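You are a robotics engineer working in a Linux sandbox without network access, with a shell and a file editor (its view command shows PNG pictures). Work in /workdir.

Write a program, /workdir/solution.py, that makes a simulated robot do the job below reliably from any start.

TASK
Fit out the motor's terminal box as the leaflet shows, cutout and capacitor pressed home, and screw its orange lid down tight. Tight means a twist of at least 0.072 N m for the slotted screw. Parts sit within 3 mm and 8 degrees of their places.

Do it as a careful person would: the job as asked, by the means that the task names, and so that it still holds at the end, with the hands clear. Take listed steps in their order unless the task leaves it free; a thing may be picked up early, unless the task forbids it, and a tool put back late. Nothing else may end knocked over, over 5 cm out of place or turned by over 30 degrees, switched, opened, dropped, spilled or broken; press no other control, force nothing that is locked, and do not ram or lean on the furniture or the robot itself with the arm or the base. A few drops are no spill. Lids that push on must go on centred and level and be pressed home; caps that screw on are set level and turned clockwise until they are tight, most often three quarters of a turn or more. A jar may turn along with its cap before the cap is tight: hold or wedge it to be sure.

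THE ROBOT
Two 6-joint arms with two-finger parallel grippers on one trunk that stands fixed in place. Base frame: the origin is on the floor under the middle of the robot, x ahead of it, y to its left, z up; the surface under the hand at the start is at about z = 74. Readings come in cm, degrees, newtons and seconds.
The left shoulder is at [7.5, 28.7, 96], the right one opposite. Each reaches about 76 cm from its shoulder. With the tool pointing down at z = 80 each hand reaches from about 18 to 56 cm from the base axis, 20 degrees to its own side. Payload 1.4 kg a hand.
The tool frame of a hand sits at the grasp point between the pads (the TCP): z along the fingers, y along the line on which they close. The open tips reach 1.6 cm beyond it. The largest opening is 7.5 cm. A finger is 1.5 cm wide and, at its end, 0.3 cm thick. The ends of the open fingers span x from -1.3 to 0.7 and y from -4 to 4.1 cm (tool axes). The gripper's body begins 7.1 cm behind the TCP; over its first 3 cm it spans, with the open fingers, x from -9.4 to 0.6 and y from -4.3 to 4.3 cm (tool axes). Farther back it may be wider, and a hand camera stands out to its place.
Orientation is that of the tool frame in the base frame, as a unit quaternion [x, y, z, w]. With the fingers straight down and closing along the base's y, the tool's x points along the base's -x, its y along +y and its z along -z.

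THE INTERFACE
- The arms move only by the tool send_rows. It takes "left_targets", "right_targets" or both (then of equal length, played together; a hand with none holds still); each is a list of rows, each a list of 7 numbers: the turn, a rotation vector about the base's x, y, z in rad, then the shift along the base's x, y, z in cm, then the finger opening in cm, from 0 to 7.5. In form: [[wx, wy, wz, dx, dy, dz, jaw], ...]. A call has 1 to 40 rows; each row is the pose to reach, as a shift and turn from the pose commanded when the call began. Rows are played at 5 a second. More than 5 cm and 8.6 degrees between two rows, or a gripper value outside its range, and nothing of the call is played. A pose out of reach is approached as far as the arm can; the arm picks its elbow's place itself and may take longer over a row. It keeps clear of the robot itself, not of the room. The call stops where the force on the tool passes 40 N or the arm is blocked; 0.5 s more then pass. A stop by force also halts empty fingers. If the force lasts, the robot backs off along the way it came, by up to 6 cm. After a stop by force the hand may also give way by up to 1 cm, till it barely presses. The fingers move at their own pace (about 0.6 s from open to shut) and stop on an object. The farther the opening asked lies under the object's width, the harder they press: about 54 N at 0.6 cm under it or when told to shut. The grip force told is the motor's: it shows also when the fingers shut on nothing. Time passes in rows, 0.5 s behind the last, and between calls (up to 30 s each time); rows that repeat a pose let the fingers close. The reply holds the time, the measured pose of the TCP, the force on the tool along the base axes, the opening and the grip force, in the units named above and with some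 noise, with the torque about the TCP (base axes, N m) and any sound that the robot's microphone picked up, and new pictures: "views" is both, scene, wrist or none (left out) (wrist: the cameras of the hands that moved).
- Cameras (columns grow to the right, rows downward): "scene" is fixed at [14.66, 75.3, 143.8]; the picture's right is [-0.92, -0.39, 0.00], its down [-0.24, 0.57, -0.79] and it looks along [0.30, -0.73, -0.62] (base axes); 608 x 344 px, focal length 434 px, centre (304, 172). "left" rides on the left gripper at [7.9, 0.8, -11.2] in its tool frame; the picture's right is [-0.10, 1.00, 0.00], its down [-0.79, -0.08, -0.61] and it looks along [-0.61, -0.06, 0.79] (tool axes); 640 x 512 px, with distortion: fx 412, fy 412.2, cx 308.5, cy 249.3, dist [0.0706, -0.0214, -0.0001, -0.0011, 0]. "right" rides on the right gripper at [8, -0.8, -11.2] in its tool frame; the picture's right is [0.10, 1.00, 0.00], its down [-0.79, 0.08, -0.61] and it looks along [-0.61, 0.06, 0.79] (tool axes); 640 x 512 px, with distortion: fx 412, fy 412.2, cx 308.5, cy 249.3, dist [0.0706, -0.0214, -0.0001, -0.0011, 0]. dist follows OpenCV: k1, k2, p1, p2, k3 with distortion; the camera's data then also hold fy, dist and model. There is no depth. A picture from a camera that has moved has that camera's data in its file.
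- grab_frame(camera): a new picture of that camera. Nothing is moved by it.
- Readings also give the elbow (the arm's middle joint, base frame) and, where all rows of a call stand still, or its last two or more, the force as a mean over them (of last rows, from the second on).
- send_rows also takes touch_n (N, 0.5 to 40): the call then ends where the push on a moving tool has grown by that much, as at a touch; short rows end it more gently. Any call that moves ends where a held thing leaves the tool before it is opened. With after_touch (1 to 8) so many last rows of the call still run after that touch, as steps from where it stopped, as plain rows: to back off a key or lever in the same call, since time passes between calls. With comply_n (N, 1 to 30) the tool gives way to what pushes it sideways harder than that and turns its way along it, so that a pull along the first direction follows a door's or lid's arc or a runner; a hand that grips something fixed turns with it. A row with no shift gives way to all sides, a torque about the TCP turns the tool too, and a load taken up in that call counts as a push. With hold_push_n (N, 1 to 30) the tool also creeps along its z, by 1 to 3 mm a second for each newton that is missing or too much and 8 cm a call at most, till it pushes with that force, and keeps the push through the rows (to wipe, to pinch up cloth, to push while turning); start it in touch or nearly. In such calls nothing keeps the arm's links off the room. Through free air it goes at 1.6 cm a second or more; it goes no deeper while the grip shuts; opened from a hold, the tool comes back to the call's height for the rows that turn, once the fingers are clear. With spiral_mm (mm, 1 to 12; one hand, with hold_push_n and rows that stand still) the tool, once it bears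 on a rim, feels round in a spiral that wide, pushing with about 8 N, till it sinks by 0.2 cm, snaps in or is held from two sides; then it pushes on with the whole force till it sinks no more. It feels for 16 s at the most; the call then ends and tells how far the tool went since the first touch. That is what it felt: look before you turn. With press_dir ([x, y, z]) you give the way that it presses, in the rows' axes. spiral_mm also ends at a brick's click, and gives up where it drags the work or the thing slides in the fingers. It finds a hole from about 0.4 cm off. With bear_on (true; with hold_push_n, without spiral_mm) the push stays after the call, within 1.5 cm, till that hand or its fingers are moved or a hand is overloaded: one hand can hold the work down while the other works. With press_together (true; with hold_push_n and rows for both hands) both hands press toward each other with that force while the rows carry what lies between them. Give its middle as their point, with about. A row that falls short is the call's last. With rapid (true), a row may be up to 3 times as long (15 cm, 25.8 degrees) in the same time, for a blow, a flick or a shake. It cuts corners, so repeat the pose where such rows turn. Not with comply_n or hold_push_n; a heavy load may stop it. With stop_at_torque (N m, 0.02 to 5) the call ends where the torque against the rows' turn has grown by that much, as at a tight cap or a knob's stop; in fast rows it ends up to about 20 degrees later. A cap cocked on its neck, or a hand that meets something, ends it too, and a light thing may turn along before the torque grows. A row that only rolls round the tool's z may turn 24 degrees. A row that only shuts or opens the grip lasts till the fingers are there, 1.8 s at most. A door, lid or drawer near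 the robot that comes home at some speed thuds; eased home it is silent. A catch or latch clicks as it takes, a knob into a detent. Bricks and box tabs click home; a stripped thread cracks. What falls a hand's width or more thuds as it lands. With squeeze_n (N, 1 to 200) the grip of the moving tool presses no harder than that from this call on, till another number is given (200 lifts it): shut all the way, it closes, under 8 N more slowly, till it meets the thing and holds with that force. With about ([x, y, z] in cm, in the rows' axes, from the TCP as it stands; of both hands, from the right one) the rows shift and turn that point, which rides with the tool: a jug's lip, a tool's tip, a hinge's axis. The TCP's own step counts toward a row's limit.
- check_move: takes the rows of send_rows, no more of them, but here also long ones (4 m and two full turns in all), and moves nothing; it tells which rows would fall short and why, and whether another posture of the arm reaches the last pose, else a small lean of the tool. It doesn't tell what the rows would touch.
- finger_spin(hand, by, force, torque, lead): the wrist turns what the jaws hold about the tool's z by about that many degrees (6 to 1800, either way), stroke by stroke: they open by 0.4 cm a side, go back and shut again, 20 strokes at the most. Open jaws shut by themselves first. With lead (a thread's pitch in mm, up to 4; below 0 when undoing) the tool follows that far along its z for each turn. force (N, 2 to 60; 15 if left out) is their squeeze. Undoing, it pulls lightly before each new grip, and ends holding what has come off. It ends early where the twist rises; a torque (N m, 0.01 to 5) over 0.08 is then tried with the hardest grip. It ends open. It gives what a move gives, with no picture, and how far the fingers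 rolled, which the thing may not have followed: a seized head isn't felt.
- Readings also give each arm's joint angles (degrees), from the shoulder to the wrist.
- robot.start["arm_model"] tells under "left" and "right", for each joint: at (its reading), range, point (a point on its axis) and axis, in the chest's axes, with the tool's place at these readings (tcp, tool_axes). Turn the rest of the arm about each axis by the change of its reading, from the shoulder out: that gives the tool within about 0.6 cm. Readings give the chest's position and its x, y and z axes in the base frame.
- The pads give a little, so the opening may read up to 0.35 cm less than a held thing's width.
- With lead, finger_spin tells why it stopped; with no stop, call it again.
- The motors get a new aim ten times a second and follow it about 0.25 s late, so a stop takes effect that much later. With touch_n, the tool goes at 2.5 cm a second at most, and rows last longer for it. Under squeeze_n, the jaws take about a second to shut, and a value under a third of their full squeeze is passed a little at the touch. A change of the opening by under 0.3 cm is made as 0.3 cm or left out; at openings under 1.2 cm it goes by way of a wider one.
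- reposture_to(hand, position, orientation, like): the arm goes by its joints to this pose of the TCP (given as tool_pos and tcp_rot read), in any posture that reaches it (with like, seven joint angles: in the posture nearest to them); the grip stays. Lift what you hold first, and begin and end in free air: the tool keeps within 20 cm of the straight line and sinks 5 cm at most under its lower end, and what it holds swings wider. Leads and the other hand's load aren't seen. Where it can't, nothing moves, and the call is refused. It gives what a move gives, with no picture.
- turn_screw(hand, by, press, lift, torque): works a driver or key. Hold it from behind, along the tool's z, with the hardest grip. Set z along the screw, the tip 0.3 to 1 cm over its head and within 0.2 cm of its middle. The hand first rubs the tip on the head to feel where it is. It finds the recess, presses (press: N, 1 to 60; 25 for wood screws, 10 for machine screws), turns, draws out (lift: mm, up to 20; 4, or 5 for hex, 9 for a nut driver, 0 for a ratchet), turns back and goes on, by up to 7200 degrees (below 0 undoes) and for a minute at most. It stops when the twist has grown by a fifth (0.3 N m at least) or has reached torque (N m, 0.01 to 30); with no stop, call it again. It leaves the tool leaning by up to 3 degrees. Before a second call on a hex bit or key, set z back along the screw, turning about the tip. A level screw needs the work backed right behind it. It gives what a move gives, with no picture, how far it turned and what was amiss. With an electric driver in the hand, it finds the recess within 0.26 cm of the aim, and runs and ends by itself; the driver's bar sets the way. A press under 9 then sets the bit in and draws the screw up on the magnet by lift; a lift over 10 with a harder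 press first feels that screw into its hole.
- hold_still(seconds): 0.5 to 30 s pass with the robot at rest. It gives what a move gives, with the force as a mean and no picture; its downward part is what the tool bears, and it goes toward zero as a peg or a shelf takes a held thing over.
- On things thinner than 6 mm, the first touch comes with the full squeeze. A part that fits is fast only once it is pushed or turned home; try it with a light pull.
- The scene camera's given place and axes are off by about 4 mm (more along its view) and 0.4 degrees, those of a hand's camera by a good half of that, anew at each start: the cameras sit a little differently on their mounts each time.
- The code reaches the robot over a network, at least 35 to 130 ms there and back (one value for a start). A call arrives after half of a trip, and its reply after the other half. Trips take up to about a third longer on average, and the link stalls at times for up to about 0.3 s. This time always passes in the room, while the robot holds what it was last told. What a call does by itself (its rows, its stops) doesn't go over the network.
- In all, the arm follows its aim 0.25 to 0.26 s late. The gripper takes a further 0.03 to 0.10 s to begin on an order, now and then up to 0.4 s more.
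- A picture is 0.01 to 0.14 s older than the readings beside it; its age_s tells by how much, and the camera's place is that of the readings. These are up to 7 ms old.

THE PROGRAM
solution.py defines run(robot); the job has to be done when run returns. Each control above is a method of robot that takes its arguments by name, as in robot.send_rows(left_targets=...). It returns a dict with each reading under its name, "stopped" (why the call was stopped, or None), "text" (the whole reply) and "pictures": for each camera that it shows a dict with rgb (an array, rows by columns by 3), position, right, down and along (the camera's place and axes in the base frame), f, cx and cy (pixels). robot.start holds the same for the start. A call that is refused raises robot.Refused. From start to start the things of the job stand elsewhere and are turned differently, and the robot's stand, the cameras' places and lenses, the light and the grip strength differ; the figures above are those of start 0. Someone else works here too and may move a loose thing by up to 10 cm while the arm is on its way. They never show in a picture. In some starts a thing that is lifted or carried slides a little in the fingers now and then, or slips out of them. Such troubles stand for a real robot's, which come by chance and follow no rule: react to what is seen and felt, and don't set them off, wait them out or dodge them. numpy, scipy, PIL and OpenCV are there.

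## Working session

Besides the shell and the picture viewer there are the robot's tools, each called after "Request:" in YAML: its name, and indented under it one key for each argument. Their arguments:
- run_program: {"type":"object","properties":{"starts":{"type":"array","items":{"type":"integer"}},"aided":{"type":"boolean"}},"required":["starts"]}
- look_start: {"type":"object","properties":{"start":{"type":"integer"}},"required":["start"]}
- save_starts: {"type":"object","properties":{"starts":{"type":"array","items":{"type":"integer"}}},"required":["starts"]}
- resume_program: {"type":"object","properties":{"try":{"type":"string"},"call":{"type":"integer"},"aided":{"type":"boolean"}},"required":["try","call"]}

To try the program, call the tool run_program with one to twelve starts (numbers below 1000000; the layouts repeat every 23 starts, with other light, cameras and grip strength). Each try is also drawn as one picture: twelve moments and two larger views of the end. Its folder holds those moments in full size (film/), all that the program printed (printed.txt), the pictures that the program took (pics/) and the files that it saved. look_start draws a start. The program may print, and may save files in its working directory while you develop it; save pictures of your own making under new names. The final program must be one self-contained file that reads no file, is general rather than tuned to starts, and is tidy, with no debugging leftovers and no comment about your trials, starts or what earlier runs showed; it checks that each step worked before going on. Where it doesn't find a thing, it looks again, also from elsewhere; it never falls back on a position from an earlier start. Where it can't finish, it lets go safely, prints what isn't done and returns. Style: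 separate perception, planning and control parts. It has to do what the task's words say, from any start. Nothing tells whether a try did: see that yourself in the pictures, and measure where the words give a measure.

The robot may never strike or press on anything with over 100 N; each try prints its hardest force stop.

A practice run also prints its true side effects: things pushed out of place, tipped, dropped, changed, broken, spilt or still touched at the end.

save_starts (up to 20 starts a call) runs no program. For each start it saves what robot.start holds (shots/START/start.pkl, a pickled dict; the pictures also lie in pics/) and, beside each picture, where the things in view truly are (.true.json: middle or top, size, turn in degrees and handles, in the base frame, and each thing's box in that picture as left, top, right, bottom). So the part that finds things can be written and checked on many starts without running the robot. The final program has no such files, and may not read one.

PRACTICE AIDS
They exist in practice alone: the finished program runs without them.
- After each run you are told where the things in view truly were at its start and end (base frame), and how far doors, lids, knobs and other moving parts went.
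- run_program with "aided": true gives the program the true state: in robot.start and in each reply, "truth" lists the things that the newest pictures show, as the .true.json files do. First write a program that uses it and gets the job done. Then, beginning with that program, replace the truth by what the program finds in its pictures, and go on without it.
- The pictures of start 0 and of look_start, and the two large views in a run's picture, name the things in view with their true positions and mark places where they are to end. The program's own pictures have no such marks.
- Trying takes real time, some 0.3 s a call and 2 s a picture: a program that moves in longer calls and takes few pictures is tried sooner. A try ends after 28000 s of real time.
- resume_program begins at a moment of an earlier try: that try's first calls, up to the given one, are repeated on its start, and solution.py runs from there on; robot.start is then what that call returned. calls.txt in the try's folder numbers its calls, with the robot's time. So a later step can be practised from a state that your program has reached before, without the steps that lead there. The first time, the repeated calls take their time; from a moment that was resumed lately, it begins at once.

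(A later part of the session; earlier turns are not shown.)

```bash
cd /workdir; cat src/70_fitting.py src/80_steps.py; cat dev/plantest.py dev/tracer.py dev/harness.py dev/lib.py
```

```text
class Load:
    """A part in a hand: its grip is its pose in the tool's frame."""

    def __init__(self, hand, part, grip, width):
        self.hand, self.part, self.grip, self.width = hand, part, grip, width

    def felt(self):
        return -0.36 < self.hand.opening - self.width < 0.25

    def check(self, view, screens=(), least=2.0):
        """Makes sure that the part is still held; returns whether it has moved by more than least pixels."""
        fit = fit_held(view, self.part, self.grip, screens)
        if not self.felt() or fit.share < 0.45:
            raise Trouble(f"the {self.part.name} is not in the fingers as it should be")
        before = view.tool @ self.grip
        ends = np.array([self.part.low, self.part.high])
        moved = np.abs(view.project(ends, fit.pose) - view.project(ends, before)).max() > least
        if moved:
            self.grip = inverse(view.tool) @ fit.pose
        return moved


class Site:
    """The box, or the lid once it is on, as one arm's camera last saw it, with the parts that are in it."""

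    def __init__(self, hand, pose, placed):
        self.hand, self.pose = hand, pose
        self.shape = CLOSED_BOX if any(part is LID for part, _ in placed) else BOX
        self.parts = [(part.shape, seat) for part, seat in placed if self.shape is BOX or part is SCREW]

    def screens(self):
        return [(shape, self.pose @ seat) for shape, seat in self.parts + [(self.shape, np.eye(4))]]

    def sight(self, held=()):
        """Takes a picture and fits the site's pose to it; held lists shapes and their grips."""
        return self.fit_to(self.hand.look(), held)

    def fit_to(self, view, held=()):
        screens = self.screens()[:-1] + [(shape, view.tool @ grip) for shape, grip in held]
        start = best_shift(view, self.shape, self.pose, 1.2, screens)
        self.fit = fit_shape(view, self.shape, start, belief(0.7, 0.5), (7, 5, 3, 2, 2), screens=screens)
        if self.fit.share < 0.45 or self.fit.count < 25:
            raise Trouble("the box does not look as expected")
        self.pose = self.fit.pose
        return view


class Approach:
    """A held part on its way to a seat. Offsets are those of its lowest point, in the site's axes."""

    def __init__(self, load, site, seat, rng):
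        self.load, self.hand, self.site, self.seat, self.rng = load, load.hand, site, seat, rng
        self.seating, self.doubt = SEATINGS[load.part], None

    def tool(self, offset):
        return self.site.pose @ shift(*offset) @ self.seat @ inverse(self.load.grip)

    def offset(self):
        foot = [self.load.part.low * Z]
        return (apply(inverse(self.site.pose) @ self.hand.pose @ self.load.grip, foot) - apply(self.seat, foot))[0]

    def sight(self):
        view = self.site.sight([(self.load.part.shape, self.load.grip)])
        if self.load.check(view, self.site.screens()) or self.doubt is None:
            sight = unit((view.tool @ self.load.grip - view.pose)[:3, 3]) @ self.site.pose[:3, :3]
            self.doubt = Doubt(sight, self.rng)

    def shake_in(self):
        """Pushes straight down on a part that is part of the way in, and rocks it a little."""
        for newtons in (3, 6):
            here = self.offset()
            for sway in (0.25 * X, -0.25 * X, 0.25 * Y, -0.25 * Y, 0 * Z):
                self.hand.bear(self.tool(here + sway - 0.3 * Z), (self.site.pose @ self.seat)[:3, 3], newtons, 1)
            if self.offset()[2] < self.seating.inside - 0.25:
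                break
        self.sight()

    def find_way_in(self, tries=30):
        """Touches down lightly till the part sinks past the height at which a miss is stopped, correcting the
        command each time by a share of the miss that the camera saw. Returns the command for the seat."""
        seating, entry = self.seating, max(self.seating.ledges)
        self.hand.reach(self.tool((0, 0, entry + 0.7)), 0.3)
        self.sight()
        aim, doubt = np.zeros(3), None
        for count in range(tries):
            if doubt is not self.doubt:
                doubt, command, since = self.doubt, self.tool(aim), count
            command[2, 3] = self.tool(aim)[2, 3]
            self.hand.dip(command, *((entry + 0.7, min(seating.ledges) - 0.65) if count > since else (entry + 1, entry + 0.5)))
            self.sight()
            if seating.inside <= (self.offset() - aim)[2] < entry - 0.2:
                self.shake_in()
            last, miss = aim, self.offset() - aim
            if miss[2] < seating.inside and abs(miss[1]) < seating.slack * (1 + count / 10):
                return command
            if miss[2] >= seating.inside and count > since:
                self.doubt.stopped_at(self.offset(), seating.ledges)
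                aim = self.doubt.aim(self.rng)
            command[:3, 3] += self.site.pose[:3, :3] @ (aim - last - max(0.4, 1 / (1 + 0.4 * (count - since))) * miss)
        raise Trouble(f"the {self.load.part.name} does not go in")

    def lower(self, command):
        """Lowers the part that has found its way in, and pushes on it."""
        if self.seating.push:
            heights = np.arange(min(self.seating.ledges) - 0.65, -0.1, -0.3)
            self.hand.follow([self.hand.arm.solve(shift(z=z) @ command) for z in (*heights, -0.1)])
        for newtons in np.arange(3, self.seating.push + 1, 3):
            if not self.hand.snapped:
                self.hand.bear(shift(z=-0.1) @ command, (self.site.pose @ self.seat)[:3, 3], newtons)
        self.hand.ease()

    def go_in(self, space):
        self.sight()
        self.lower(self.find_way_in())


class Covering(Approach):
    """The lid on its way onto the box. It hides the box, which is therefore sighted from beside it."""

    def lookouts(self, space):
        """Tool poses that show the box: on both sides of it where the arm can get there."""
        tools = np.array([self.tool((x, 0, self.seating.above)) for x in (-5.5, 5.5, -4, 4)])
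        cost = sum(space.work_cost(shift(z=z) @ tools, self.load.width) for z in (0, 1))
        if not np.isfinite(cost).any():
            raise Trouble("the box cannot be seen past the lid")
        return tools[np.isfinite(cost)][:2]

    def aim_from(self, lookouts):
        poses = []
        for tool in lookouts:
            self.hand.reach(shift(z=1) @ tool)
            self.hand.dip(tool, 1, 0)
            self.sight()
            poses.append(self.site.pose)
        self.site.pose = poses[0] @ from_twist(twist(inverse(poses[0]) @ poses[-1]) / 2)
        self.hand.reach(self.tool(self.seating.above * Z))

    def set_on(self, tool):
        """Brings the lid down where the tool has this pose, and sways it till its lips are between the walls."""
        command = self.hand.land(tool, 1.7, 0.8)
        if self.load.check(self.hand.look()):
            raise Trouble("the lid has slid in the fingers")
        self.hand.dip(command, 1.7, -0.3)
        if (self.hand.pose - tool)[2, 3] > self.seating.inside:
            for sway in (0.25, -0.25, 0):
                self.hand.reach(shift(*self.site.pose[:3, :3] @ (sway, 0, -0.5)) @ command, 0.2)

    def go_in(self, space):
        self.aim_from(self.lookouts(space))
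        self.set_on(self.tool(0 * Z))


class Driver:
    """Turns one screw home with the fingertips, stroke by stroke."""

    def __init__(self, site, hole, tools):
        self.site, self.hand, self.hole, self.tools = site, site.hand, hole, tools
        self.commands, self.sure = None, 0

    def miss(self):
        """How far the fingertips are from where a stroke begins."""
        return (apply(self.hand.pose, [TIP_Z * Z]) - apply(self.site.pose @ self.tools[0], [TIP_Z * Z]))[0]

    def take_hold(self):
        """Comes down around the head and shuts the fingers on it; the camera checks the first landings."""
        hand = self.hand
        for count in range(8):
            hand.dip(self.commands[0], STROKE_LIFT, -STROKE_PRESS)
            if self.sure < 2 or np.linalg.norm(self.miss()[:2]) > 0.15:
                self.site.sight()
                miss = self.miss()
                self.commands[:, :2, 3] -= (0.8 if count == self.sure == 0 else 0.5) * miss[:2]
                self.commands[:, 2, 3] = (self.site.pose @ self.tools)[:, 2, 3]
                self.sure = self.sure + 1 if np.linalg.norm(miss[:2]) < 0.12 else 0
                if np.linalg.norm(miss[:2]) > 0.2:
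                    continue
            hand.set_jaw(0)
            if 0.6 < hand.opening < 1.1:
                return
            self.sure = 0
            hand.set_jaw(STROKE_OPENING)
        raise Trouble("a screw's head cannot be gripped")

    def stroke(self):
        """One turn and the way back; returns the degrees turned and whether the twist ended the turn."""
        hand, tight = self.hand, False
        self.take_hold()
        postures = hand.arm.solve(shift(z=-STROKE_PRESS) @ self.commands)
        try:
            hand.follow([*postures[1:], postures[-1]], stop_at_torque=TIGHT_TORQUE)
        except Stopped as stop:
            tight, self.sure = "torque" in str(stop), min(self.sure, 1)
        reached = int(np.argmin(np.linalg.norm(postures - hand.posture, axis=1)))
        turned = 5.0 * reached if hand.opening > 0.6 else 0.0
        hand.set_jaw(STROKE_OPENING)
        hand.follow(hand.arm.solve(shift(z=STROKE_LIFT) @ self.commands[[reached, *range(reached, -1, -1)]]))
        return turned, tight and turned < 45

    def tighten(self, degrees):
        """Strokes till the twist has stopped two of them in a row; False if these degrees don't lead to that."""
        self.site.sight()
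        self.commands, stops = self.site.pose @ self.tools, 0
        while degrees > 0 and stops < 2:
            turned, tight = self.stroke()
            degrees, stops = degrees - max(turned, 30), stops + 1 if tight else 0
        return stops == 2


class Fitter(Workcell):
    """Takes the parts from the bench and puts them into their places."""

    def touch_down(self, hand, thing, grasp):
        """Sets the open fingertips on the bench, which tells how far away that is, and then around a thing."""
        command = thing.pose @ grasp
        for count in range(6):
            hand.dip(command, 1.5, -0.6)
            pose = find_at_fingertips(hand.look(), thing)
            if pose is None:
                break
            thing.pose, miss = pose, (pose @ grasp - hand.pose)[:2, 3]
            if np.linalg.norm(miss) < 0.1 + 0.03 * count:
                return
            command = frame((pose @ grasp)[:3, :3], (*(command[:2, 3] + miss / (1 + 0.3 * count)), (pose @ grasp)[2, 3]))
        raise Trouble(f"the fingers do not get around the {thing.part.name}")

    def pick(self, thing, move):
        hand, part = self.hands[move.hand], thing.part
        hand.jaw = move.opening
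        self.travel(hand, hand.arm.solve(shift(z=BENCH_RISE) @ thing.pose @ move.tool))
        pose = find_again(hand.look(), thing)
        if pose is None:
            raise Trouble(f"the {part.name} is no longer where it was")
        thing.pose = pose
        if part is SCREW:
            self.touch_down(hand, thing, move.tool)
        else:
            hand.settle(shift(z=0.8) @ pose @ move.tool, (0.1, 0.1, 0.3), 3)
            hand.reach(pose @ move.tool, 0.3)
        self.load = self.pinch_askew(hand, thing, move) if move.askew else self.grip_squarely(hand, thing, move)
        if not self.load.felt():
            self.let_go(BENCH_RISE, BENCH_SPARE)
            raise Trouble(f"the fingers did not close on the {part.name} as they should")
        self.loose.remove(thing)
        hand.reach(shift(z=BENCH_RISE) @ hand.pose)
        hand.rest()
        if not move.askew:
            self.load.check(hand.look(), least=0.0)

    def grip_squarely(self, hand, thing, move):
        grip = move.grip.copy()
        grip[[0, 2], 3] = (inverse(hand.pose) @ thing.pose)[[0, 2], 3]
        hand.set_jaw(0)
        return Load(hand, thing.part, grip, move.width)

    def pinch_askew(self, hand, thing, move):
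        """Shuts the jaws while the tool sinks, so that the lower finger stays down."""
        posture = hand.arm.solve(shift(z=-move.sink - 0.3 * (thing.part is not LID)) @ hand.pose)
        hand.jaw = (move.opening + move.width) / 2
        hand.send([hand.command + posture - hand.posture], 0.2)
        hand.set_jaw(0)
        return Load(hand, thing.part, move.grip, max(hand.opening, 0.7))

    def let_go(self, rise, spare):
        hand, width = self.load.hand, max(self.load.width, self.load.hand.opening)
        hand.set_jaw(width + spare)
        self.load = None
        hand.reach(shift(z=rise) @ hand.pose, 0.3)
        hand.rest()

    def put_down(self, station):
        """Sets the held part down on the bench."""
        load, hand = self.load, self.load.hand
        self.travel(hand, hand.arm.solve(shift(z=station.rise) @ station.pose @ inverse(load.grip)))
        with contextlib.suppress(Trouble):
            load.check(hand.look())
        if not load.felt():
            raise Trouble(f"the {load.part.name} has slipped out of the fingers")
        hand.reach(shift(z=-0.7) @ station.pose @ inverse(load.grip), 0.15)
        hand.ease()
        rest = int(np.argmax([rest[2, :3] @ station.pose[2, :3] for rest in load.part.rests]))
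        self.loose.append(Thing(load.part, rest, hand.pose @ load.grip))
        self.let_go(station.rise, station.spare)

    def site(self, hand):
        return Site(hand, self.box, self.placed)

    def insert(self, station):
        """Sets the held part into its seat and lets go; returns the site as last seen, and the seat."""
        load, seating = self.load, SEATINGS[self.load.part]
        seat = shift(z=-seating.release) @ inverse(self.box) @ station.pose
        approach = (Covering if load.part is LID else Approach)(load, self.site(load.hand), seat, self.rng)
        self.travel(load.hand, load.hand.arm.solve(approach.tool(seating.above * Z)))
        load.hand.snapped = False
        approach.go_in(self.space(load.hand))
        self.let_go(station.rise, station.spare)
        return approach.site, seat

    def press_home(self, part, seat):
        """Presses on a part's top with the fingertips, harder and harder till it is heard to snap."""
        opening, sunk = (1.4, 0.25) if part is CAPACITOR else (0.0, 0.0)
        top = seat[:3, 3] + (part.high - sunk) * Z
        plan = plan_press([self.space(hand) for hand in self.usable], self.box @ shift(*top), HARDEST_PRESS, opening)
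        if plan is None:
            raise Missing(f"the {part.name} cannot be reached for pressing")
        hand, tool = self.hands[plan[0]], inverse(self.box) @ plan[1]
        hand.jaw, hand.snapped, site = opening, False, self.site(hand)
        self.travel(hand, hand.arm.solve(shift(z=3) @ self.box @ tool))
        site.sight()
        hand.settle(shift(z=0.9) @ site.pose @ tool, (0.08, 0.08, 0.2), 3)
        hand.reach(shift(z=-0.25) @ site.pose @ tool, 0.15)
        with contextlib.suppress(Stopped):
            for newtons in np.arange(4, HARDEST_PRESS + 1, 3):
                if not hand.snapped:
                    hand.bear(shift(z=-0.25) @ site.pose @ tool, apply(site.pose, [top])[0], newtons)
        hand.follow([hand.arm.solve(site.pose @ tool)], 0.5)
        hand.reach(shift(z=3) @ site.pose @ tool, 0.3)
        return hand.snapped

    def plan(self, thing, seats):
        """The first move that brings a loose part towards one of the seats, or None."""
        part, seating = thing.part, SEATINGS[thing.part]
        spare, touch = {LID: (1.2, 0.1), SCREW: (0.7, 0.0)}.get(part, (0.5, 0.1))
        goals = [Station(self.box @ shift(z=seating.release) @ s, spare, seating.above - seating.release, touch) for s in seats]
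        spaces = [self.space(hand, thing) for hand in self.usable]
        stops = functools.partial(bench_stops, part, range(thing.rest + 1), spaces[0], self.clutter, self.box)
        moves = plan_moves(part, on_bench(part, thing.pose), goals, stops, spaces)
        return moves[0] if moves else plan_fetch(thing, stops(), spaces, self.rng)

    def recover(self):
        """After trouble: lifts the hand clear and, if it still holds a part, sets that down on the bench."""
        for hand in self.out:
            with contextlib.suppress(Stopped):
                hand.lead = np.zeros(6)
                hand.reach(shift(z=np.clip(RIM_Z + 5 - hand.pose[2, 3], 0, 3)) @ hand.pose, 0.3)
                hand.rest()
        load = self.load
        if load and load.hand.opening > 0.25:
            space = self.space(load.hand)
            stops = bench_stops(load.part, range(len(load.part.rests)), space, self.clutter, self.box)
            self.put_down(easiest_stop(stops, space, load.grip, load.width) or stops[0])
        elif load:
            self.lost.append(load.hand.pose[:3, 3])
            self.load = None


class Job(Fitter):
    """The leaflet's steps, each tried till it is seen to have worked."""

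    def __init__(self, robot):
        super().__init__(robot)
        self.holes = [frame(pos=hole + LID_PLATE * Z) for hole in HOLES]

    def persist(self, step, tries=8):
        """Does a step, and starts it over after any trouble that may be mended."""
        for attempt in range(tries):
            try:
                if attempt:
                    self.recover()
                return step()
            except Trouble as trouble:
                if isinstance(trouble, Missing) or attempt == tries - 1:
                    raise
                print(f"Trying again: {trouble}.")

    def bring(self, part, seats):
        """Fetches a part, if need be by way of other places on the bench, and sets it into one of the seats."""
        for _ in range(5):
            thing = self.locate(part)
            move = self.plan(thing, seats)
            try:
                self.pick(thing, move)
                if move.final:
                    return self.insert(move.target)
                self.put_down(move.target)
            finally:
                self.clutter.slack = 0.0
        raise Trouble(f"the {part.name} does not get any nearer to its place")

    def seated(self, part, site, seat):
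        """The pose of a part in its seat's frame, from a picture by the hand that set it and then from elsewhere."""
        views = [site.sight([])]
        for _ in range(3):
            pose = find_seated(views[-1], part, site.pose @ seat, site.screens())
            if pose is not None and np.linalg.norm((pose - site.pose @ seat)[:3, 3]) < 0.3:
                return inverse(site.pose @ seat) @ pose
            views.append(self.look_at((self.box @ seat)[:3, 3], 18, views))
            site = self.site(self.hands[views[-1].hand])
            site.fit_to(views[-1])
        self.lost.append(self.box[:3, 3])
        raise Trouble(f"the {part.name} is not in its place")

    def install(self, part):
        site, seat = self.bring(part, part.seats)
        snapped = site.hand.snapped
        self.seated(part, site, seat)
        self.placed.append((part, seat))
        return seat, snapped

    def fit(self, part):
        seat, snapped = self.persist(functools.partial(self.install, part))

        def press():
            if not self.press_home(part, seat):
                raise Trouble(f"the {part.name} has not snapped home")

        if SEATINGS[part].snaps and not snapped:
            self.persist(press, 4)

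    def start_screw(self):
        free = [hole for hole in self.holes if not any(np.allclose(hole[:2, 3], seat[:2, 3]) for _, seat in self.placed)]
        site, seat = self.bring(SCREW, [hole @ turn for hole in free for turn in SCREW.seats])
        self.seated(SCREW, site, seat @ shift(z=SCREW_STANDS))
        self.placed.append((SCREW, seat @ shift(z=SCREW_STANDS)))

    def tighten(self, hole):
        others = [(part, seat) for part, seat in self.placed if not np.allclose(hole[:2, 3], seat[:2, 3])]
        everything, self.placed = self.placed, others
        plan = plan_strokes([self.space(hand) for hand in self.usable], (self.box @ hole)[:3, 3])
        self.placed = everything
        if plan is None:
            raise Missing("a screw cannot be reached for turning")
        hand = self.hands[plan[0]]
        hand.jaw = STROKE_OPENING
        self.travel(hand, hand.arm.solve(shift(z=STROKE_LIFT + 1) @ plan[1][0]))
        driver = Driver(self.site(hand), hole, inverse(self.box) @ plan[1])
        if not driver.tighten(1.4 * 360 * (SCREW_STANDS - SCREW_SEATED) / THREAD_PITCH):
            raise Trouble("a screw does not get tight")
        hand.reach(shift(z=1.5) @ hand.pose)

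    def steps(self):
        yield "looking over the bench", lambda: (self.persist(self.survey, 3), self.map_bench(list(PARTS) + [SCREW] * 3))
        for part in FITTINGS + (LID,):
            yield f"fitting the {part.name}", functools.partial(self.fit, part)
        for number in range(len(self.holes)):
            yield f"setting screw {number + 1}", functools.partial(self.persist, self.start_screw)
        for number in (0, 3, 1, 2):
            yield f"tightening screw {number + 1}", functools.partial(self.persist, lambda n=number: self.tighten(self.holes[n]), 4)
from harness import *
lean=lambda P:int(np.degrees(np.arccos(-P[2,2]))*(1 if P[2,0]>0 else -1))
def describe(th,mv):
    T=th.pose@mv.tool; s=f"{mv.hand[0]}{'' if mv.final else '*'}{lean(T)} c{mv.cost:.0f}"
    if mv.askew:
        y0=(th.pose@inverse(mv.grip))[:3,1]; s+=f' ASKEW tilt{np.degrees(np.arcsin(T[2,1])):.0f} yaw{wrap(heading(T[:3,1])-heading(y0)):.0f} o{mv.opening:.1f} z{apply(mv.grip,th.part.holds[0][2][:1])[0,2]:.2f}'
    return s
if __name__=='__main__':
  for s in eval(sys.argv[1]):
    c=surveyed(s); c.clutter.rebuild(); out=[]; t0=time.time(); holes=list(Job.__dict__.get('H',[frame(pos=h+LID_PLATE*Z) for h in HOLES]))
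    for th in sorted(c.loose,key=lambda t:PARTS.index(t.part)):
        part=th.part; seats=[h@t for h in holes for t in SCREW.seats] if part is SCREW else part.seats; tag=part.name.split()[-1][:3]
        mv=c.plan(th,seats)
        if mv is None: out.append(tag+f':NONE{th.pose[:2,3].round()}')
        elif mv.askew or mv.cost>19: out.append(f"{tag}:"+describe(th,mv))
        c.loose.remove(th)
        if part is SCREW: holes.pop(0)
        else: c.placed.append((part,part.seats[0]))
    print(s,f'{time.time()-t0:.0f}s',' | '.join(out),flush=True)
from harness import *
import traceback
def tw(P): t=twist(P); return np.r_[np.degrees(t[:3]),t[3:]]
def lean(P): return int(np.degrees(np.arccos(-P[2,2]))*(1 if P[2,0]>0 else -1))
KEY={BLOCK:'block',CUTOUT:'cutout',CAPACITOR:'capac',GROMMET:'grommet',LID:'lid',SCREW:'slotted'}
S=type('S',(),{})(); S.pics=True; S.verbose=True
def truth(part):
    m=[t for t in S.c.truth if 'motor' in t['name']][0]; B=frame(rz(m['yaw']+90),[*m['centre'][:2],88.6])@shift(0,.9,0)
    return [(*apply(inverse(B),[t['centre']])[0].round(1).tolist(),t['tilt'],wrap(t['yaw']-m['yaw'])) for t in S.spy.true(KEY[part]) if t['centre'][2]>80]
def after(owner,name,fn):
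    f=getattr(owner,name)
    def g(*a,**k):
        r=f(*a,**k); fn(r,*a,**k); return r
    setattr(owner,name,g)
def keep(r,h): S.view=r
after(Hand,'look',keep)
def on_sight(r,A):
    v=S.view; f=fit_held(v,A.load.part,A.load.grip,A.site.screens())
    if S.verbose: print(f'  {S.spy.n} aim',getattr(S,'aim',0),'off',A.offset(),f'site {A.site.fit.share:.2f} part {f.share:.2f}',(inverse(v.tool)@f.pose)[[0,2],3],*truth(A.load.part)[-1:])
    if S.pics: save_overlay(f'{S.spy.n}_{KEY[A.load.part]}',v,[(A.site.shape,A.site.pose),(A.load.part.shape,v.tool@A.load.grip)],(v.tool@A.load.grip)[:3,3],200,2)
after(Approach,'sight',on_sight)
after(Doubt,'aim',lambda r,*a:setattr(S,'aim',r))
after(Hand,'bear',lambda r,h,p,pt,n,rows=2:S.verbose and rows==2 and print(f'  bear {n}',(h.pose-p)[:3,3],h.force))
def on_again(r,v,t):
    print(' again',None if r is None else tw(inverse(t.pose)@r)[2:])
    if S.pics: save_overlay(f'{S.spy.n}_pre',v,[(t.part.shape,t.pose if r is None else r)],t.pose[:3,3],200,2)
after(lib,'find_again',on_again)
def on_pick(r,c,t,mv):
    print(f'picked {t.part.name} {mv.hand} w{mv.width} lean {lean(t.pose@mv.tool)}/{lean(mv.target.pose@mv.tool)} cost {mv.cost:.1f}',inverse(mv.tool)[:3,3],c.load.grip[:3,3],c.load.hand.opening)
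    if S.pics: save_overlay(f'{S.spy.n}_held',S.view,[(t.part.shape,S.view.tool@c.load.grip)],(S.view.tool@c.load.grip)[:3,3],200,2)
after(Fitter,'pick',on_pick)
def revive(robot):
    if robot.start['time']<1: spy=Spy(robot); c=Job(spy); c.done=0
    else: spy,c=resume(robot,matching(robot)); c.__dict__.setdefault('done',1)
    c.holes=Job(spy).holes
    for k,v in Job(spy).__dict__.items(): c.__dict__.setdefault(k,v)
    S.spy,S.c=spy,c
    return spy,c
def truth(part):
    m=[t for t in [*getattr(S.c,'truth',[]),*S.spy.all.values()] if 'motor' in t['name']][-1]; B=frame(rz(m['yaw']+90),[*m['centre'][:2],88.6])@shift(0,.9,0)
    return [(*apply(inverse(B),[t['centre']])[0].round(1).tolist(),t['tilt'],wrap(t['yaw']-m['yaw'])) for t in S.spy.true(KEY[part]) if t['centre'][2]>80]
import lib, pickle, io, os, time, json
from lib import *
class Spy:
    """wraps the robot: counts calls, logs replies, keeps the truth"""
    def __init__(s,robot,n=0):
        s.r=robot; s.start=robot.start; s.n=n; s.log=[]; s.Refused=robot.Refused; s.truth=robot.start.get('truth'); s.t=robot.start.get('time',0); s.last=robot.start; s.tag=''; s.all={}
    def __getattr__(s,k):
        f=getattr(s.r,k)
        def call(**kw):
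            r=f(**kw); s.n+=1
            if r.get('pictures') and 'truth' in r: s.truth=r['truth']; s.all.update({(t['name'],tuple(np.round(t['centre']))):t for t in s.truth})
            s.t=r.get('time',s.t); s.last=r
            extra=note(r)
            if extra and k!='grab_frame': print(f'  [{s.n} t={s.t}] {extra[:260]}')
            q={a:b for a,b in r.items() if a not in ('pictures','truth')}
            s.log.append((s.n,k,kw,q,s.tag))
            return r
        return call
    def save(s): pickle.dump(s.log,open('spy.pkl','wb'))
    def true(s,name): return [t for t in s.truth or [] if name in t['name']]
def note(r):
    return ' | '.join(l for l in r['text'].split('\n') if l.strip() and not any(l.startswith(p) for p in ('time:','left_','right_','chest','stops so far','left joints','right joints')))
BYNAME={p.name:p for p in PARTS}
class P(pickle.Pickler):
    def persistent_id(s,o): return 'robot' if isinstance(o,Spy) else o.name if isinstance(o,Part) else None
def dump(obj,spy,name):
    with open(f'{name}.ck','wb') as f: P(f).dump((spy.n,obj))
    print(f'CHECKPOINT {name} call {spy.n} t={spy.t}')
def load(path,spy):
    class U(pickle.Unpickler):
        def persistent_load(s,i): return spy if i=='robot' else BYNAME[i]
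    n,obj=U(open(path,'rb')).load()
    if spy: spy.n=n
    return obj
def spylog(run):
    L=pickle.load(open(f'/workdir/runs/{run}/spy.pkl','rb'))
    for e in L:
        for p in e[3].get('pictures',{}).values(): p['rgb']=cv2.imdecode(p['rgb'],1)
    return L
def save_overlay(name,view,items,centre=None,size=200,sc=3):
    crop=None if centre is None else (*view.project(np.array([centre]))[0],size,size)
    cv2.imwrite(f'{name}.jpg',overlay(view,items,sc if crop else 1,crop,.65))
def true_box(spy):
    m=spy.true('motor')[0]; return frame(rz(m['yaw']+90),[*m['centre'][:2],88.6])@shift(0,.9,0)
def resume(robot,path):
    spy=Spy(robot); c=load(path,spy)
    for h in c.hands.values(): h.take(spy.start)
    return spy,c
def checkpoints():
    import glob,re
    out=[]
    for p in sorted(glob.glob('/workdir/runs/*/printed.txt'),reverse=True):
        if int(p.split('/')[-2][:3])>=53:
            for name,n,t in re.findall(r'CHECKPOINT (\S+) call (\d+) t=([\d.]+)',open(p).read()):
                if os.path.exists(p[:-11]+name+'.ck'): out.append((p.split('/')[-2],name,int(n),float(t)))
    return out
def surveyed(n):
    r=[c for c in checkpoints() if c[0].endswith(f'_start{n}') and c[1]=='survey'][0]; return load(f'/workdir/runs/{r[0]}/survey.ck',None)
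def matching(robot):
    for r,name,n,t in sorted(checkpoints(),key=lambda c:abs(c[3]-robot.start['time']))[:6]:
        c=load(f'/workdir/runs/{r}/{name}.ck',None)
        if all(np.allclose(h.reply[k+'_tool_pos'],robot.start[k+'_tool_pos'],atol=.4) for k,h in c.hands.items()): return f'/workdir/runs/{r}/{name}.ck'
import glob,sys
sys.path[:0]=['/workdir/tools','/workdir/dev']
for _f in sorted(glob.glob('/workdir/src/*.py')): exec(compile(open(_f).read(),_f,'exec'))
np.set_printoptions(precision=2,suppress=True,linewidth=170)
def overlay(view,items,sc=2,crop=None,gamma=1):
    im=cv2.resize((255*(view.rgb[...,::-1]/255.)**gamma).astype(np.uint8),None,fx=sc,fy=sc,interpolation=cv2.INTER_CUBIC)
    for k,(shape,pose) in enumerate(items):
        s=silhouette(view,shape,pose); eye=(inverse(pose)@view.pose)[:3,3]
        if len(shape.edges): s=np.vstack([s,shape.edges[~shape.hides(shape.edges[:,:3],eye)]])
        for u in (view.project(s[:,:3],pose)+.5)*sc-.5:
            if np.abs(u).max()<1e4: cv2.circle(im,tuple(int(v) for v in (u*16).round()),10,[(0,255,0),(255,255,0),(255,0,255)][k%3],-1,cv2.LINE_AA,4)
    if crop is not None:
        u,v,w,h=crop; u=int(np.clip(u-w//2,0,view.size[0]-w)); v=int(np.clip(v-h//2,0,view.size[1]-h))
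        im=im[int(v*sc):int((v+h)*sc),int(u*sc):int((u+w)*sc)]
    return im
```

```bash
cd /workdir; cat src/30_vision.py src/35_finding.py; cat tools/sub.py
```

```text
# ======================================================================================
# Perception: pictures, and fitting shapes to them.
# ======================================================================================


class View:
    """A picture with the camera's pose in the base frame and a mask of what the own hand hides."""

    def __init__(self, picture):
        self.rgb = np.ascontiguousarray(picture["rgb"])
        self.size = np.array(self.rgb.shape[1::-1])
        self.focal = np.array([picture["f"], picture.get("fy", picture["f"])], float)
        self.centre = np.array([picture["cx"], picture["cy"]], float)
        self.dist = np.array(picture.get("dist", np.zeros(5)), float)
        axes = np.array([picture["right"], picture["down"], picture["along"]], float).T
        self.pose = frame(nearest_rotation(axes), picture["position"])
        self.blind = np.zeros(self.rgb.shape[:2], bool)

    @property
    @functools.lru_cache(maxsize=3)
    def image(self):
        return cv2.GaussianBlur(self.rgb.astype(np.float32), (0, 0), 0.7)

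    def lens(self, local):
        """Pixels of points given in the camera's frame."""
        xy = np.clip(local[..., :2] / np.maximum(local[..., 2:], 0.5), -1.6, 1.6)
        x, y = xy[..., 0], xy[..., 1]
        k1, k2, p1, p2, k3 = self.dist
        r2 = x * x + y * y
        radial = 1 + r2 * (k1 + r2 * (k2 + r2 * k3))
        bent = [x * radial + 2 * p1 * x * y + p2 * (r2 + 2 * x * x), y * radial + p1 * (r2 + 2 * y * y) + 2 * p2 * x * y]
        return np.stack(bent, -1) * self.focal + self.centre

    def project(self, points, pose=np.eye(4)):
        return self.lens(apply(inverse(self.pose) @ pose, points))

    def rays(self, pixels):
        pixels = np.asarray(pixels, float).reshape(-1, 2)
        local = np.c_[(pixels - self.centre) / self.focal, np.ones(len(pixels))]
        for _ in range(5):
            local[:, :2] += (pixels - self.lens(local)) / self.focal
        return unit(local @ self.pose[:3, :3].T)

    def on_level(self, pixels, z):
        rays = self.rays(pixels)
        return self.pose[:3, 3] + rays * (z - self.pose[2, 3]) / np.minimum(rays[:, 2:], -1e-3)

    def inside(self, pixels, border=3):
        return np.all((pixels > border) & (pixels < self.size - 1 - border), axis=-1)

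    def lookup(self, mask, pixels):
        at = np.clip(np.round(pixels).astype(int), 0, self.size - 1)
        return mask[at[..., 1], at[..., 0]]

    def sees(self, pixels, border=3):
        return self.inside(pixels, border) & ~self.lookup(self.blind, pixels)

    def paint(self, shape, pose, grow=0):
        """The mask that a shape covers."""
        mask = np.zeros(self.rgb.shape[:2], np.uint8)
        for solid in shape.solids:
            fill_hull(mask, self.project(solid, pose))
        return grown(mask, grow)


def fill_hull(mask, pixels):
    hull = cv2.convexHull(pixels.astype(np.float32))
    cv2.fillConvexPoly(mask, np.round(hull * 16).astype(np.int32), 1, shift=4)


def grown(mask, pixels):
    """A mask widened by so many pixels, or narrowed if the number is negative."""
    if pixels == 0:
        return mask > 0
    disc = cv2.getStructuringElement(cv2.MORPH_ELLIPSE, (2 * abs(pixels) + 1,) * 2)
    return (cv2.dilate if pixels > 0 else cv2.erode)(mask.astype(np.uint8), disc) > 0


def sample(image, pixels):
    at = np.asarray(pixels, np.float32)
    return cv2.remap(image, at[..., 0], at[..., 1], cv2.INTER_LINEAR, borderMode=cv2.BORDER_REPLICATE)


def silhouette(view, shape, pose):
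    """Samples of the shape's outer contour, directed so that their normals point outwards."""
    hulls, samples = [], []
    for solid in shape.solids:
        flat = view.project(solid, pose)
        order = cv2.convexHull(flat.astype(np.float32), returnPoints=False).ravel()
        hulls.append(flat[order])
        loop = solid[np.r_[order, order[0]]]
        steps = np.diff(loop, axis=0)
        ends = np.r_[0, np.cumsum(np.linalg.norm(steps, axis=1))]
        at = np.arange(shape.spacing / 2, ends[-1], shape.spacing)
        side = np.searchsorted(ends, at) - 1
        along = unit(steps[side])
        samples.append(np.c_[loop[side] + along * (at - ends[side])[:, None], along])
    samples = np.vstack(samples)
    pixels, normals = pixels_and_normals(view, samples, pose)
    probe = pixels + 1.5 * normals
    free = np.ones(len(samples), bool)
    for hull in hulls:
        steps = np.roll(hull, -1, 0) - hull
        offset = probe[:, None] - hull
        free &= (steps[:, 0] * offset[..., 1] - steps[:, 1] * offset[..., 0]).min(1) < 0
    return samples[free]


def pixels_and_normals(view, samples, pose):
    pixels = view.project(samples[:, :3], pose)
    along = unit(view.project(samples[:, :3] + 0.01 * samples[:, 3:], pose) - pixels)
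    return pixels, along[:, ::-1] * (1, -1)


def find_edges(image, pixels, normals, reach):
    """Offset and strength of the best edge on each normal: any in a colour image, a falling one in a map."""
    steps = np.arange(-reach - 1.5, reach + 1.51, 0.5)
    across = pixels[:, None] + steps[None, :, None] * normals[:, None]
    along = (normals[:, ::-1] * (1, -1))[:, None]
    values = sum(sample(image, across + k * along) for k in (-1, 0, 1)) / 3
    change = values[:, :-2] - values[:, 2:]
    slope = np.linalg.norm(change, axis=2) if image.ndim == 3 else 255 * change
    steps = steps[1:-1]
    peak = (slope[:, 1:-1] >= slope[:, :-2]) & (slope[:, 1:-1] > slope[:, 2:])
    merit = np.where(peak, np.sqrt(np.clip(slope[:, 1:-1], 0, 60)) * np.exp(-((steps[1:-1] / reach) ** 2)), 0)
    best, row = merit.argmax(1) + 1, np.arange(len(pixels))
    before, at, after = slope[row, best - 1], slope[row, best], slope[row, best + 1]
    fine = np.clip(0.5 * (before - after) / np.minimum(before - 2 * at + after, -1e-6), -1, 1)
    return steps[best] + 0.5 * fine, np.where(merit.max(1) > 0, at, 0)


class Fit:
    """A shape's pose, with what the picture told about it (an information matrix in the shape's axes)."""

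    def __init__(self, pose, information=np.zeros((6, 6)), share=0.0, count=0):
        self.pose, self.information, self.share, self.count = pose, information, share, count


def belief(turn, place):
    """An information matrix from uncertainties about three axes (degrees) and along them (cm)."""
    return np.diag(1 / np.r_[np.radians(np.broadcast_to(turn, 3)), np.broadcast_to(place, 3)] ** 2)


def visible_edges(view, shape, pose, inner, screens):
    """The samples of a shape's edges that no other shape hides, and which of them are on its contour."""
    samples = silhouette(view, shape, pose)
    contour = len(samples)
    if inner and len(shape.edges):
        eye = (inverse(pose) @ view.pose)[:3, 3]
        samples = np.vstack([samples, shape.edges[~shape.hides(shape.edges[:, :3], eye)]])
    visible = np.ones(len(samples), bool)
    for screen, where in screens:
        into = inverse(where)
        visible &= ~screen.hides(apply(into @ pose, samples[:, :3]), (into @ view.pose)[:3, 3], -0.1)
    return samples[visible], np.flatnonzero(visible) < contour


def fit_shape(view, shape, pose, prior, reaches, region=None, covered=None, anchor=None, screens=()):
    """Moves a shape till its edges lie on the picture's, or its contour on that of a region map. As light
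    spills over a contour, this may lie a fraction of a pixel too far in or out all round."""
    anchor = pose if anchor is None else anchor
    image = view.image if region is None else region
    result = Fit(pose)
    for reach in reaches:
        samples, contour = visible_edges(view, shape, pose, region is None, screens)
        pixels, normals = pixels_and_normals(view, samples, pose)
        usable = view.sees(pixels)
        if covered is not None:
            usable &= ~view.lookup(covered, pixels)
        if usable.sum() < 8:
            return Fit(pose)
        points, contour, pixels, normals = samples[usable, :3], contour[usable], pixels[usable], normals[usable]
        offset, strength = find_edges(image, pixels, normals, reach)
        found, scale = pixels + offset[:, None] * normals, max(0.5, reach / 4)
        for _ in range(4):
            now = view.project(points, pose)
            miss = np.sum((found - now) * normals, 1)
            nudged = [view.project(points, pose @ from_twist(step)) for step in 1e-3 * np.eye(6)]
            slope = np.stack([np.sum((n - now) * normals, 1) for n in nudged], 1) * 1e3
            weight = (strength > 5) * np.minimum(strength / 15, 1) / (1 + (miss / scale) ** 2) / (2 * scale) ** 2
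            spill = weight * contour / np.sqrt(weight @ contour + 1 / 0.25**2)
            information = slope.T @ (slope * weight[:, None]) - np.outer(spill @ slope, spill @ slope)
            pull = slope.T @ (weight * miss - spill * (spill @ miss)) - prior @ twist(inverse(anchor) @ pose)
            pose = pose @ from_twist(np.linalg.solve(information + prior, pull))
        good = (strength > 5) & (np.abs(miss) < 2 * scale)
        result = Fit(pose, information, good.mean(), int(good.sum()))
    return result


def redness(view):
    """A soft map of the box's red and the lid's orange."""
    red, green, blue = np.moveaxis(view.image, 2, 0)
    return np.clip(((red - (green + blue) / 2) / (red + 15) - 0.33) / 0.12, 0, 1)


def moved_in_picture(view, pose, pixels):
    """A pose moved across the line of sight by so many pixels."""
    here = view.project(pose[None, :3, 3])
    before, after = view.rays(np.vstack([here, here + pixels]))
    return frame(pose[:3, :3], pose[:3, 3] + (after - before) * np.linalg.norm(pose[:3, 3] - view.pose[:3, 3]))


@functools.lru_cache(maxsize=2)
def edge_maps(view):
    """For eight directions of the normal, how clear an edge there is near each pixel of a half-sized picture."""
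    small = cv2.resize(view.image, None, fx=0.5, fy=0.5, interpolation=cv2.INTER_AREA)
    across, down = (cv2.Sobel(small, -1, *order) / 4 for order in ((1, 0), (0, 1)))
    slopes = np.array([np.linalg.norm(across * np.cos(a) + down * np.sin(a), axis=2) for a in np.arange(8) * np.pi / 8])
    clear = np.sqrt(np.clip(slopes - np.roll(slopes, 4, 0) - 3, 0, 60)).astype(np.float32)
    clear[:, grown(view.blind, 2)[::2, ::2]] = 1.5
    return np.array([cv2.GaussianBlur(layer, (0, 0), 1.0) for layer in clear])


def best_shift(view, shape, pose, reach, screens=()):
    """The pose moved by up to reach cm across the line of sight to where the shape's edges match best."""
    pad = int(reach * view.focal[0] / np.linalg.norm(pose[:3, 3] - view.pose[:3, 3]) / 2) + 1
    maps = np.pad(edge_maps(view), ((0, 0), (pad, pad), (pad, pad)), constant_values=1.5)
    pixels, normals = pixels_and_normals(view, visible_edges(view, shape, pose, True, screens)[0], pose)
    layers = np.round(np.arctan2(normals[:, 1], normals[:, 0]) * 8 / np.pi).astype(int) % 8
    score, inside = np.zeros((2 * pad + 1,) * 2), view.inside(pixels)
    for (column, row), layer in zip((pixels[inside] / 2 + 0.25).astype(int), layers[inside]):
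        score += maps[layer, row : row + 2 * pad + 1, column : column + 2 * pad + 1]
    return moved_in_picture(view, pose, 2 * (np.array(cv2.minMaxLoc(score)[3]) - pad))


# ======================================================================================
# Perception: calibrating the arms, and finding the box and the parts.
# ======================================================================================

BODY_ROW = 368
ARM_SPREAD = np.r_[np.radians([0.6, 0.6, 0.6, 3.0, 3.0, 3.0]), 0.3, 0.3, 0.2]


def find_mount(views):
    """Where the camera truly sits on its hand, from the outline of the open fingers in several pictures."""
    view = copy.copy(views[0])
    view.pose, view.blind = CAMERA_MOUNT[view.hand], np.zeros_like(view.blind)
    view.blind[330:] = True
    brightest = np.sort([v.image.mean(2) for v in views], axis=0)[-2:].mean(0)
    darkness = (-np.log(brightest + 12) / 4).astype(np.float32)
    fit = fit_shape(view, finger_shape(FULL_OPENING), np.eye(4), belief(0.15, 0.3), (16, 12, 8, 5, 3, 2, 2), darkness)
    return inverse(fit.pose) @ view.pose if fit.share > 0.6 else view.pose


def locate_box(view, guess):
    rough = fit_shape(view, BOX, guess, belief(3, 2), (16, 10, 6, 4), redness(view))
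    return fit_shape(view, BOX, rough.pose, belief(3, 2), (4, 3, 2, 2))


def socket_whiteness(view, box):
    """How much less red the picture is at the white socket than at the place opposite to it."""
    places = SOCKET + [(x, y, 0) for x in (-0.5, 0.5) for y in (-0.6, 0, 0.6)]
    pixels = np.array([view.project(places * (side, side, 1), box) for side in (1, -1)])
    blue = np.where(view.sees(pixels), sample(view.image, pixels)[..., 2], 0).mean(1)
    return (blue[0] - blue[1]) / (blue.sum() + 30)


def search_box(view):
    """The score and the pose of the best match of the box anywhere in a picture, but for a half turn."""
    red, green, blue = np.moveaxis(view.image, 2, 0)
    orange = (green - blue) / np.maximum(red - blue, 1)
    region = redness(view) * np.clip((0.3 - orange) / 0.06, 0, 1) * ~view.blind
    vote = np.where(view.blind, 0, 2 * region - 1).astype(np.float32)
    count, labels, stats, centres = cv2.connectedComponentsWithStats(grown(grown(region > 0.5, 3), -3).astype(np.uint8))
    best = (0.0, None)
    for label in range(1, count):
        place = view.on_level(centres[label], RIM_Z - 1)[0] + Z
        scale = view.focal[0] / np.linalg.norm(place - view.pose[:3, 3])
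        if 25 < stats[label, cv2.CC_STAT_AREA] / scale**2 < 400 and place[0] > 10 and np.hypot(*place[:2]) < 85:
            doubt = 2 * max(np.median(orange[labels == label]) - 0.15, 0)
            for yaw in range(0, 180, 10):
                score, pose = cover_score(view, BOX, frame(rz(yaw), place), vote, int(5 * scale))
                best = max(best, (score - doubt, pose), key=first)
    return best


def sight_box(view):
    """The box's fit in a picture that shows most of it; else None."""
    score, pose = search_box(view)
    if score < 0.4:
        return None
    fits = [locate_box(view, pose @ frame(rz(turn))) for turn in (0, 180)]
    fit = max(fits, key=lambda f: f.share + 0.3 * socket_whiteness(view, f.pose))
    return fit if fit.share > 0.6 and fit.count > 130 else None


def calibrate(sightings, box):
    """Both arms' models and the box's pose from sightings: (hand, joints read, box in the tool's frame, fit)."""
    ahead = Arm("left").solve(frame(DOWN, ARM_BASE["left"] + (30, 0, -10)))

    def corrected(name, values):
        plain = Arm(name)
        cancel = (plain.forward(ahead) - plain.forward(ahead + values[:6]))[:3, 3]
        return Arm(name, cancel + values[6:], values[:6])

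    def unpack(values):
        arms = {name: corrected(name, v) for name, v in zip(HANDS, values[:18].reshape(2, 9))}
        return arms, box @ frame(rz(values[18]), (*values[19:], 0))

    floor = np.diag(np.r_[[0.003] * 3, [0.08] * 3] ** 2)
    weights = [np.linalg.cholesky(np.linalg.inv(4 * np.linalg.inv(s[3].information) + floor)).T for s in sightings]
    spread = np.r_[ARM_SPREAD, ARM_SPREAD, 20, 10, 10]

    sagged = [(hand, read + Arm(hand).error(read), relative) for hand, read, relative, _ in sightings]

    def misses(values):
        arms, pose = unpack(values)
        seen = [arms[hand].forward(q + arms[hand].offsets) @ relative for hand, q, relative in sagged]
        return np.array([w @ twist(inverse(s) @ pose) for w, s in zip(weights, seen)])

    values, trust = np.zeros(len(spread)), np.ones((len(sightings), 1))
    for _ in range(4):
        values = least_squares(lambda v: np.r_[(trust * misses(v)).ravel(), v / spread], values, x_scale=spread).x
        miss = np.linalg.norm(misses(values), axis=1)
        trust = 1 / np.sqrt(1 + (miss[:, None] / 4) ** 4)
    return *unpack(values), miss


def turned_belief(rot, turn, place):
    """A belief given about other axes, for a thing that is turned by rot against these."""
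    both = np.kron(np.eye(2), rot)
    return both.T @ belief(turn, place) @ both


def cover_score(view, shape, pose, region, reach):
    """How well the shape, moved by up to reach pixels, fills a region and no more; and the moved pose."""
    flat = view.project(shape.points, pose)
    ring = int(np.clip(np.sqrt(np.ptp(flat, axis=0).prod()) / 8, 2, 8))
    corner = np.floor(flat.min(0)).astype(int) - ring - 1
    size = np.ceil(flat.max(0)).astype(int) + ring + 2 - corner
    if size.max() > 600:
        return -1.0, pose
    mask = np.zeros(size[::-1], np.uint8)
    for solid in shape.solids:
        fill_hull(mask, view.project(solid, pose) - corner)
    template = 2 * mask.astype(np.float32) - grown(mask, ring)
    offset = np.float32([[1, 0, reach - corner[0]], [0, 1, reach - corner[1]]])
    window = cv2.warpAffine(region, offset, tuple(int(s) for s in size + 2 * reach), flags=cv2.INTER_NEAREST)
    _, score, _, at = cv2.minMaxLoc(cv2.matchTemplate(window, template, cv2.TM_CCORR))
    here = view.project(pose[None, :3, 3])
    before, after = view.on_level(np.vstack([here, here + np.array(at) - reach]), pose[2, 3])
    return score / np.abs(template).sum(), frame(pose[:3, :3], pose[:3, 3] + after - before)
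def sub(path,*pairs):
    s=open(path).read()
    for a,b in pairs:
        assert a in s,(path,a)
        s=s.replace(a,b)
    open(path,'w').write(s)
```

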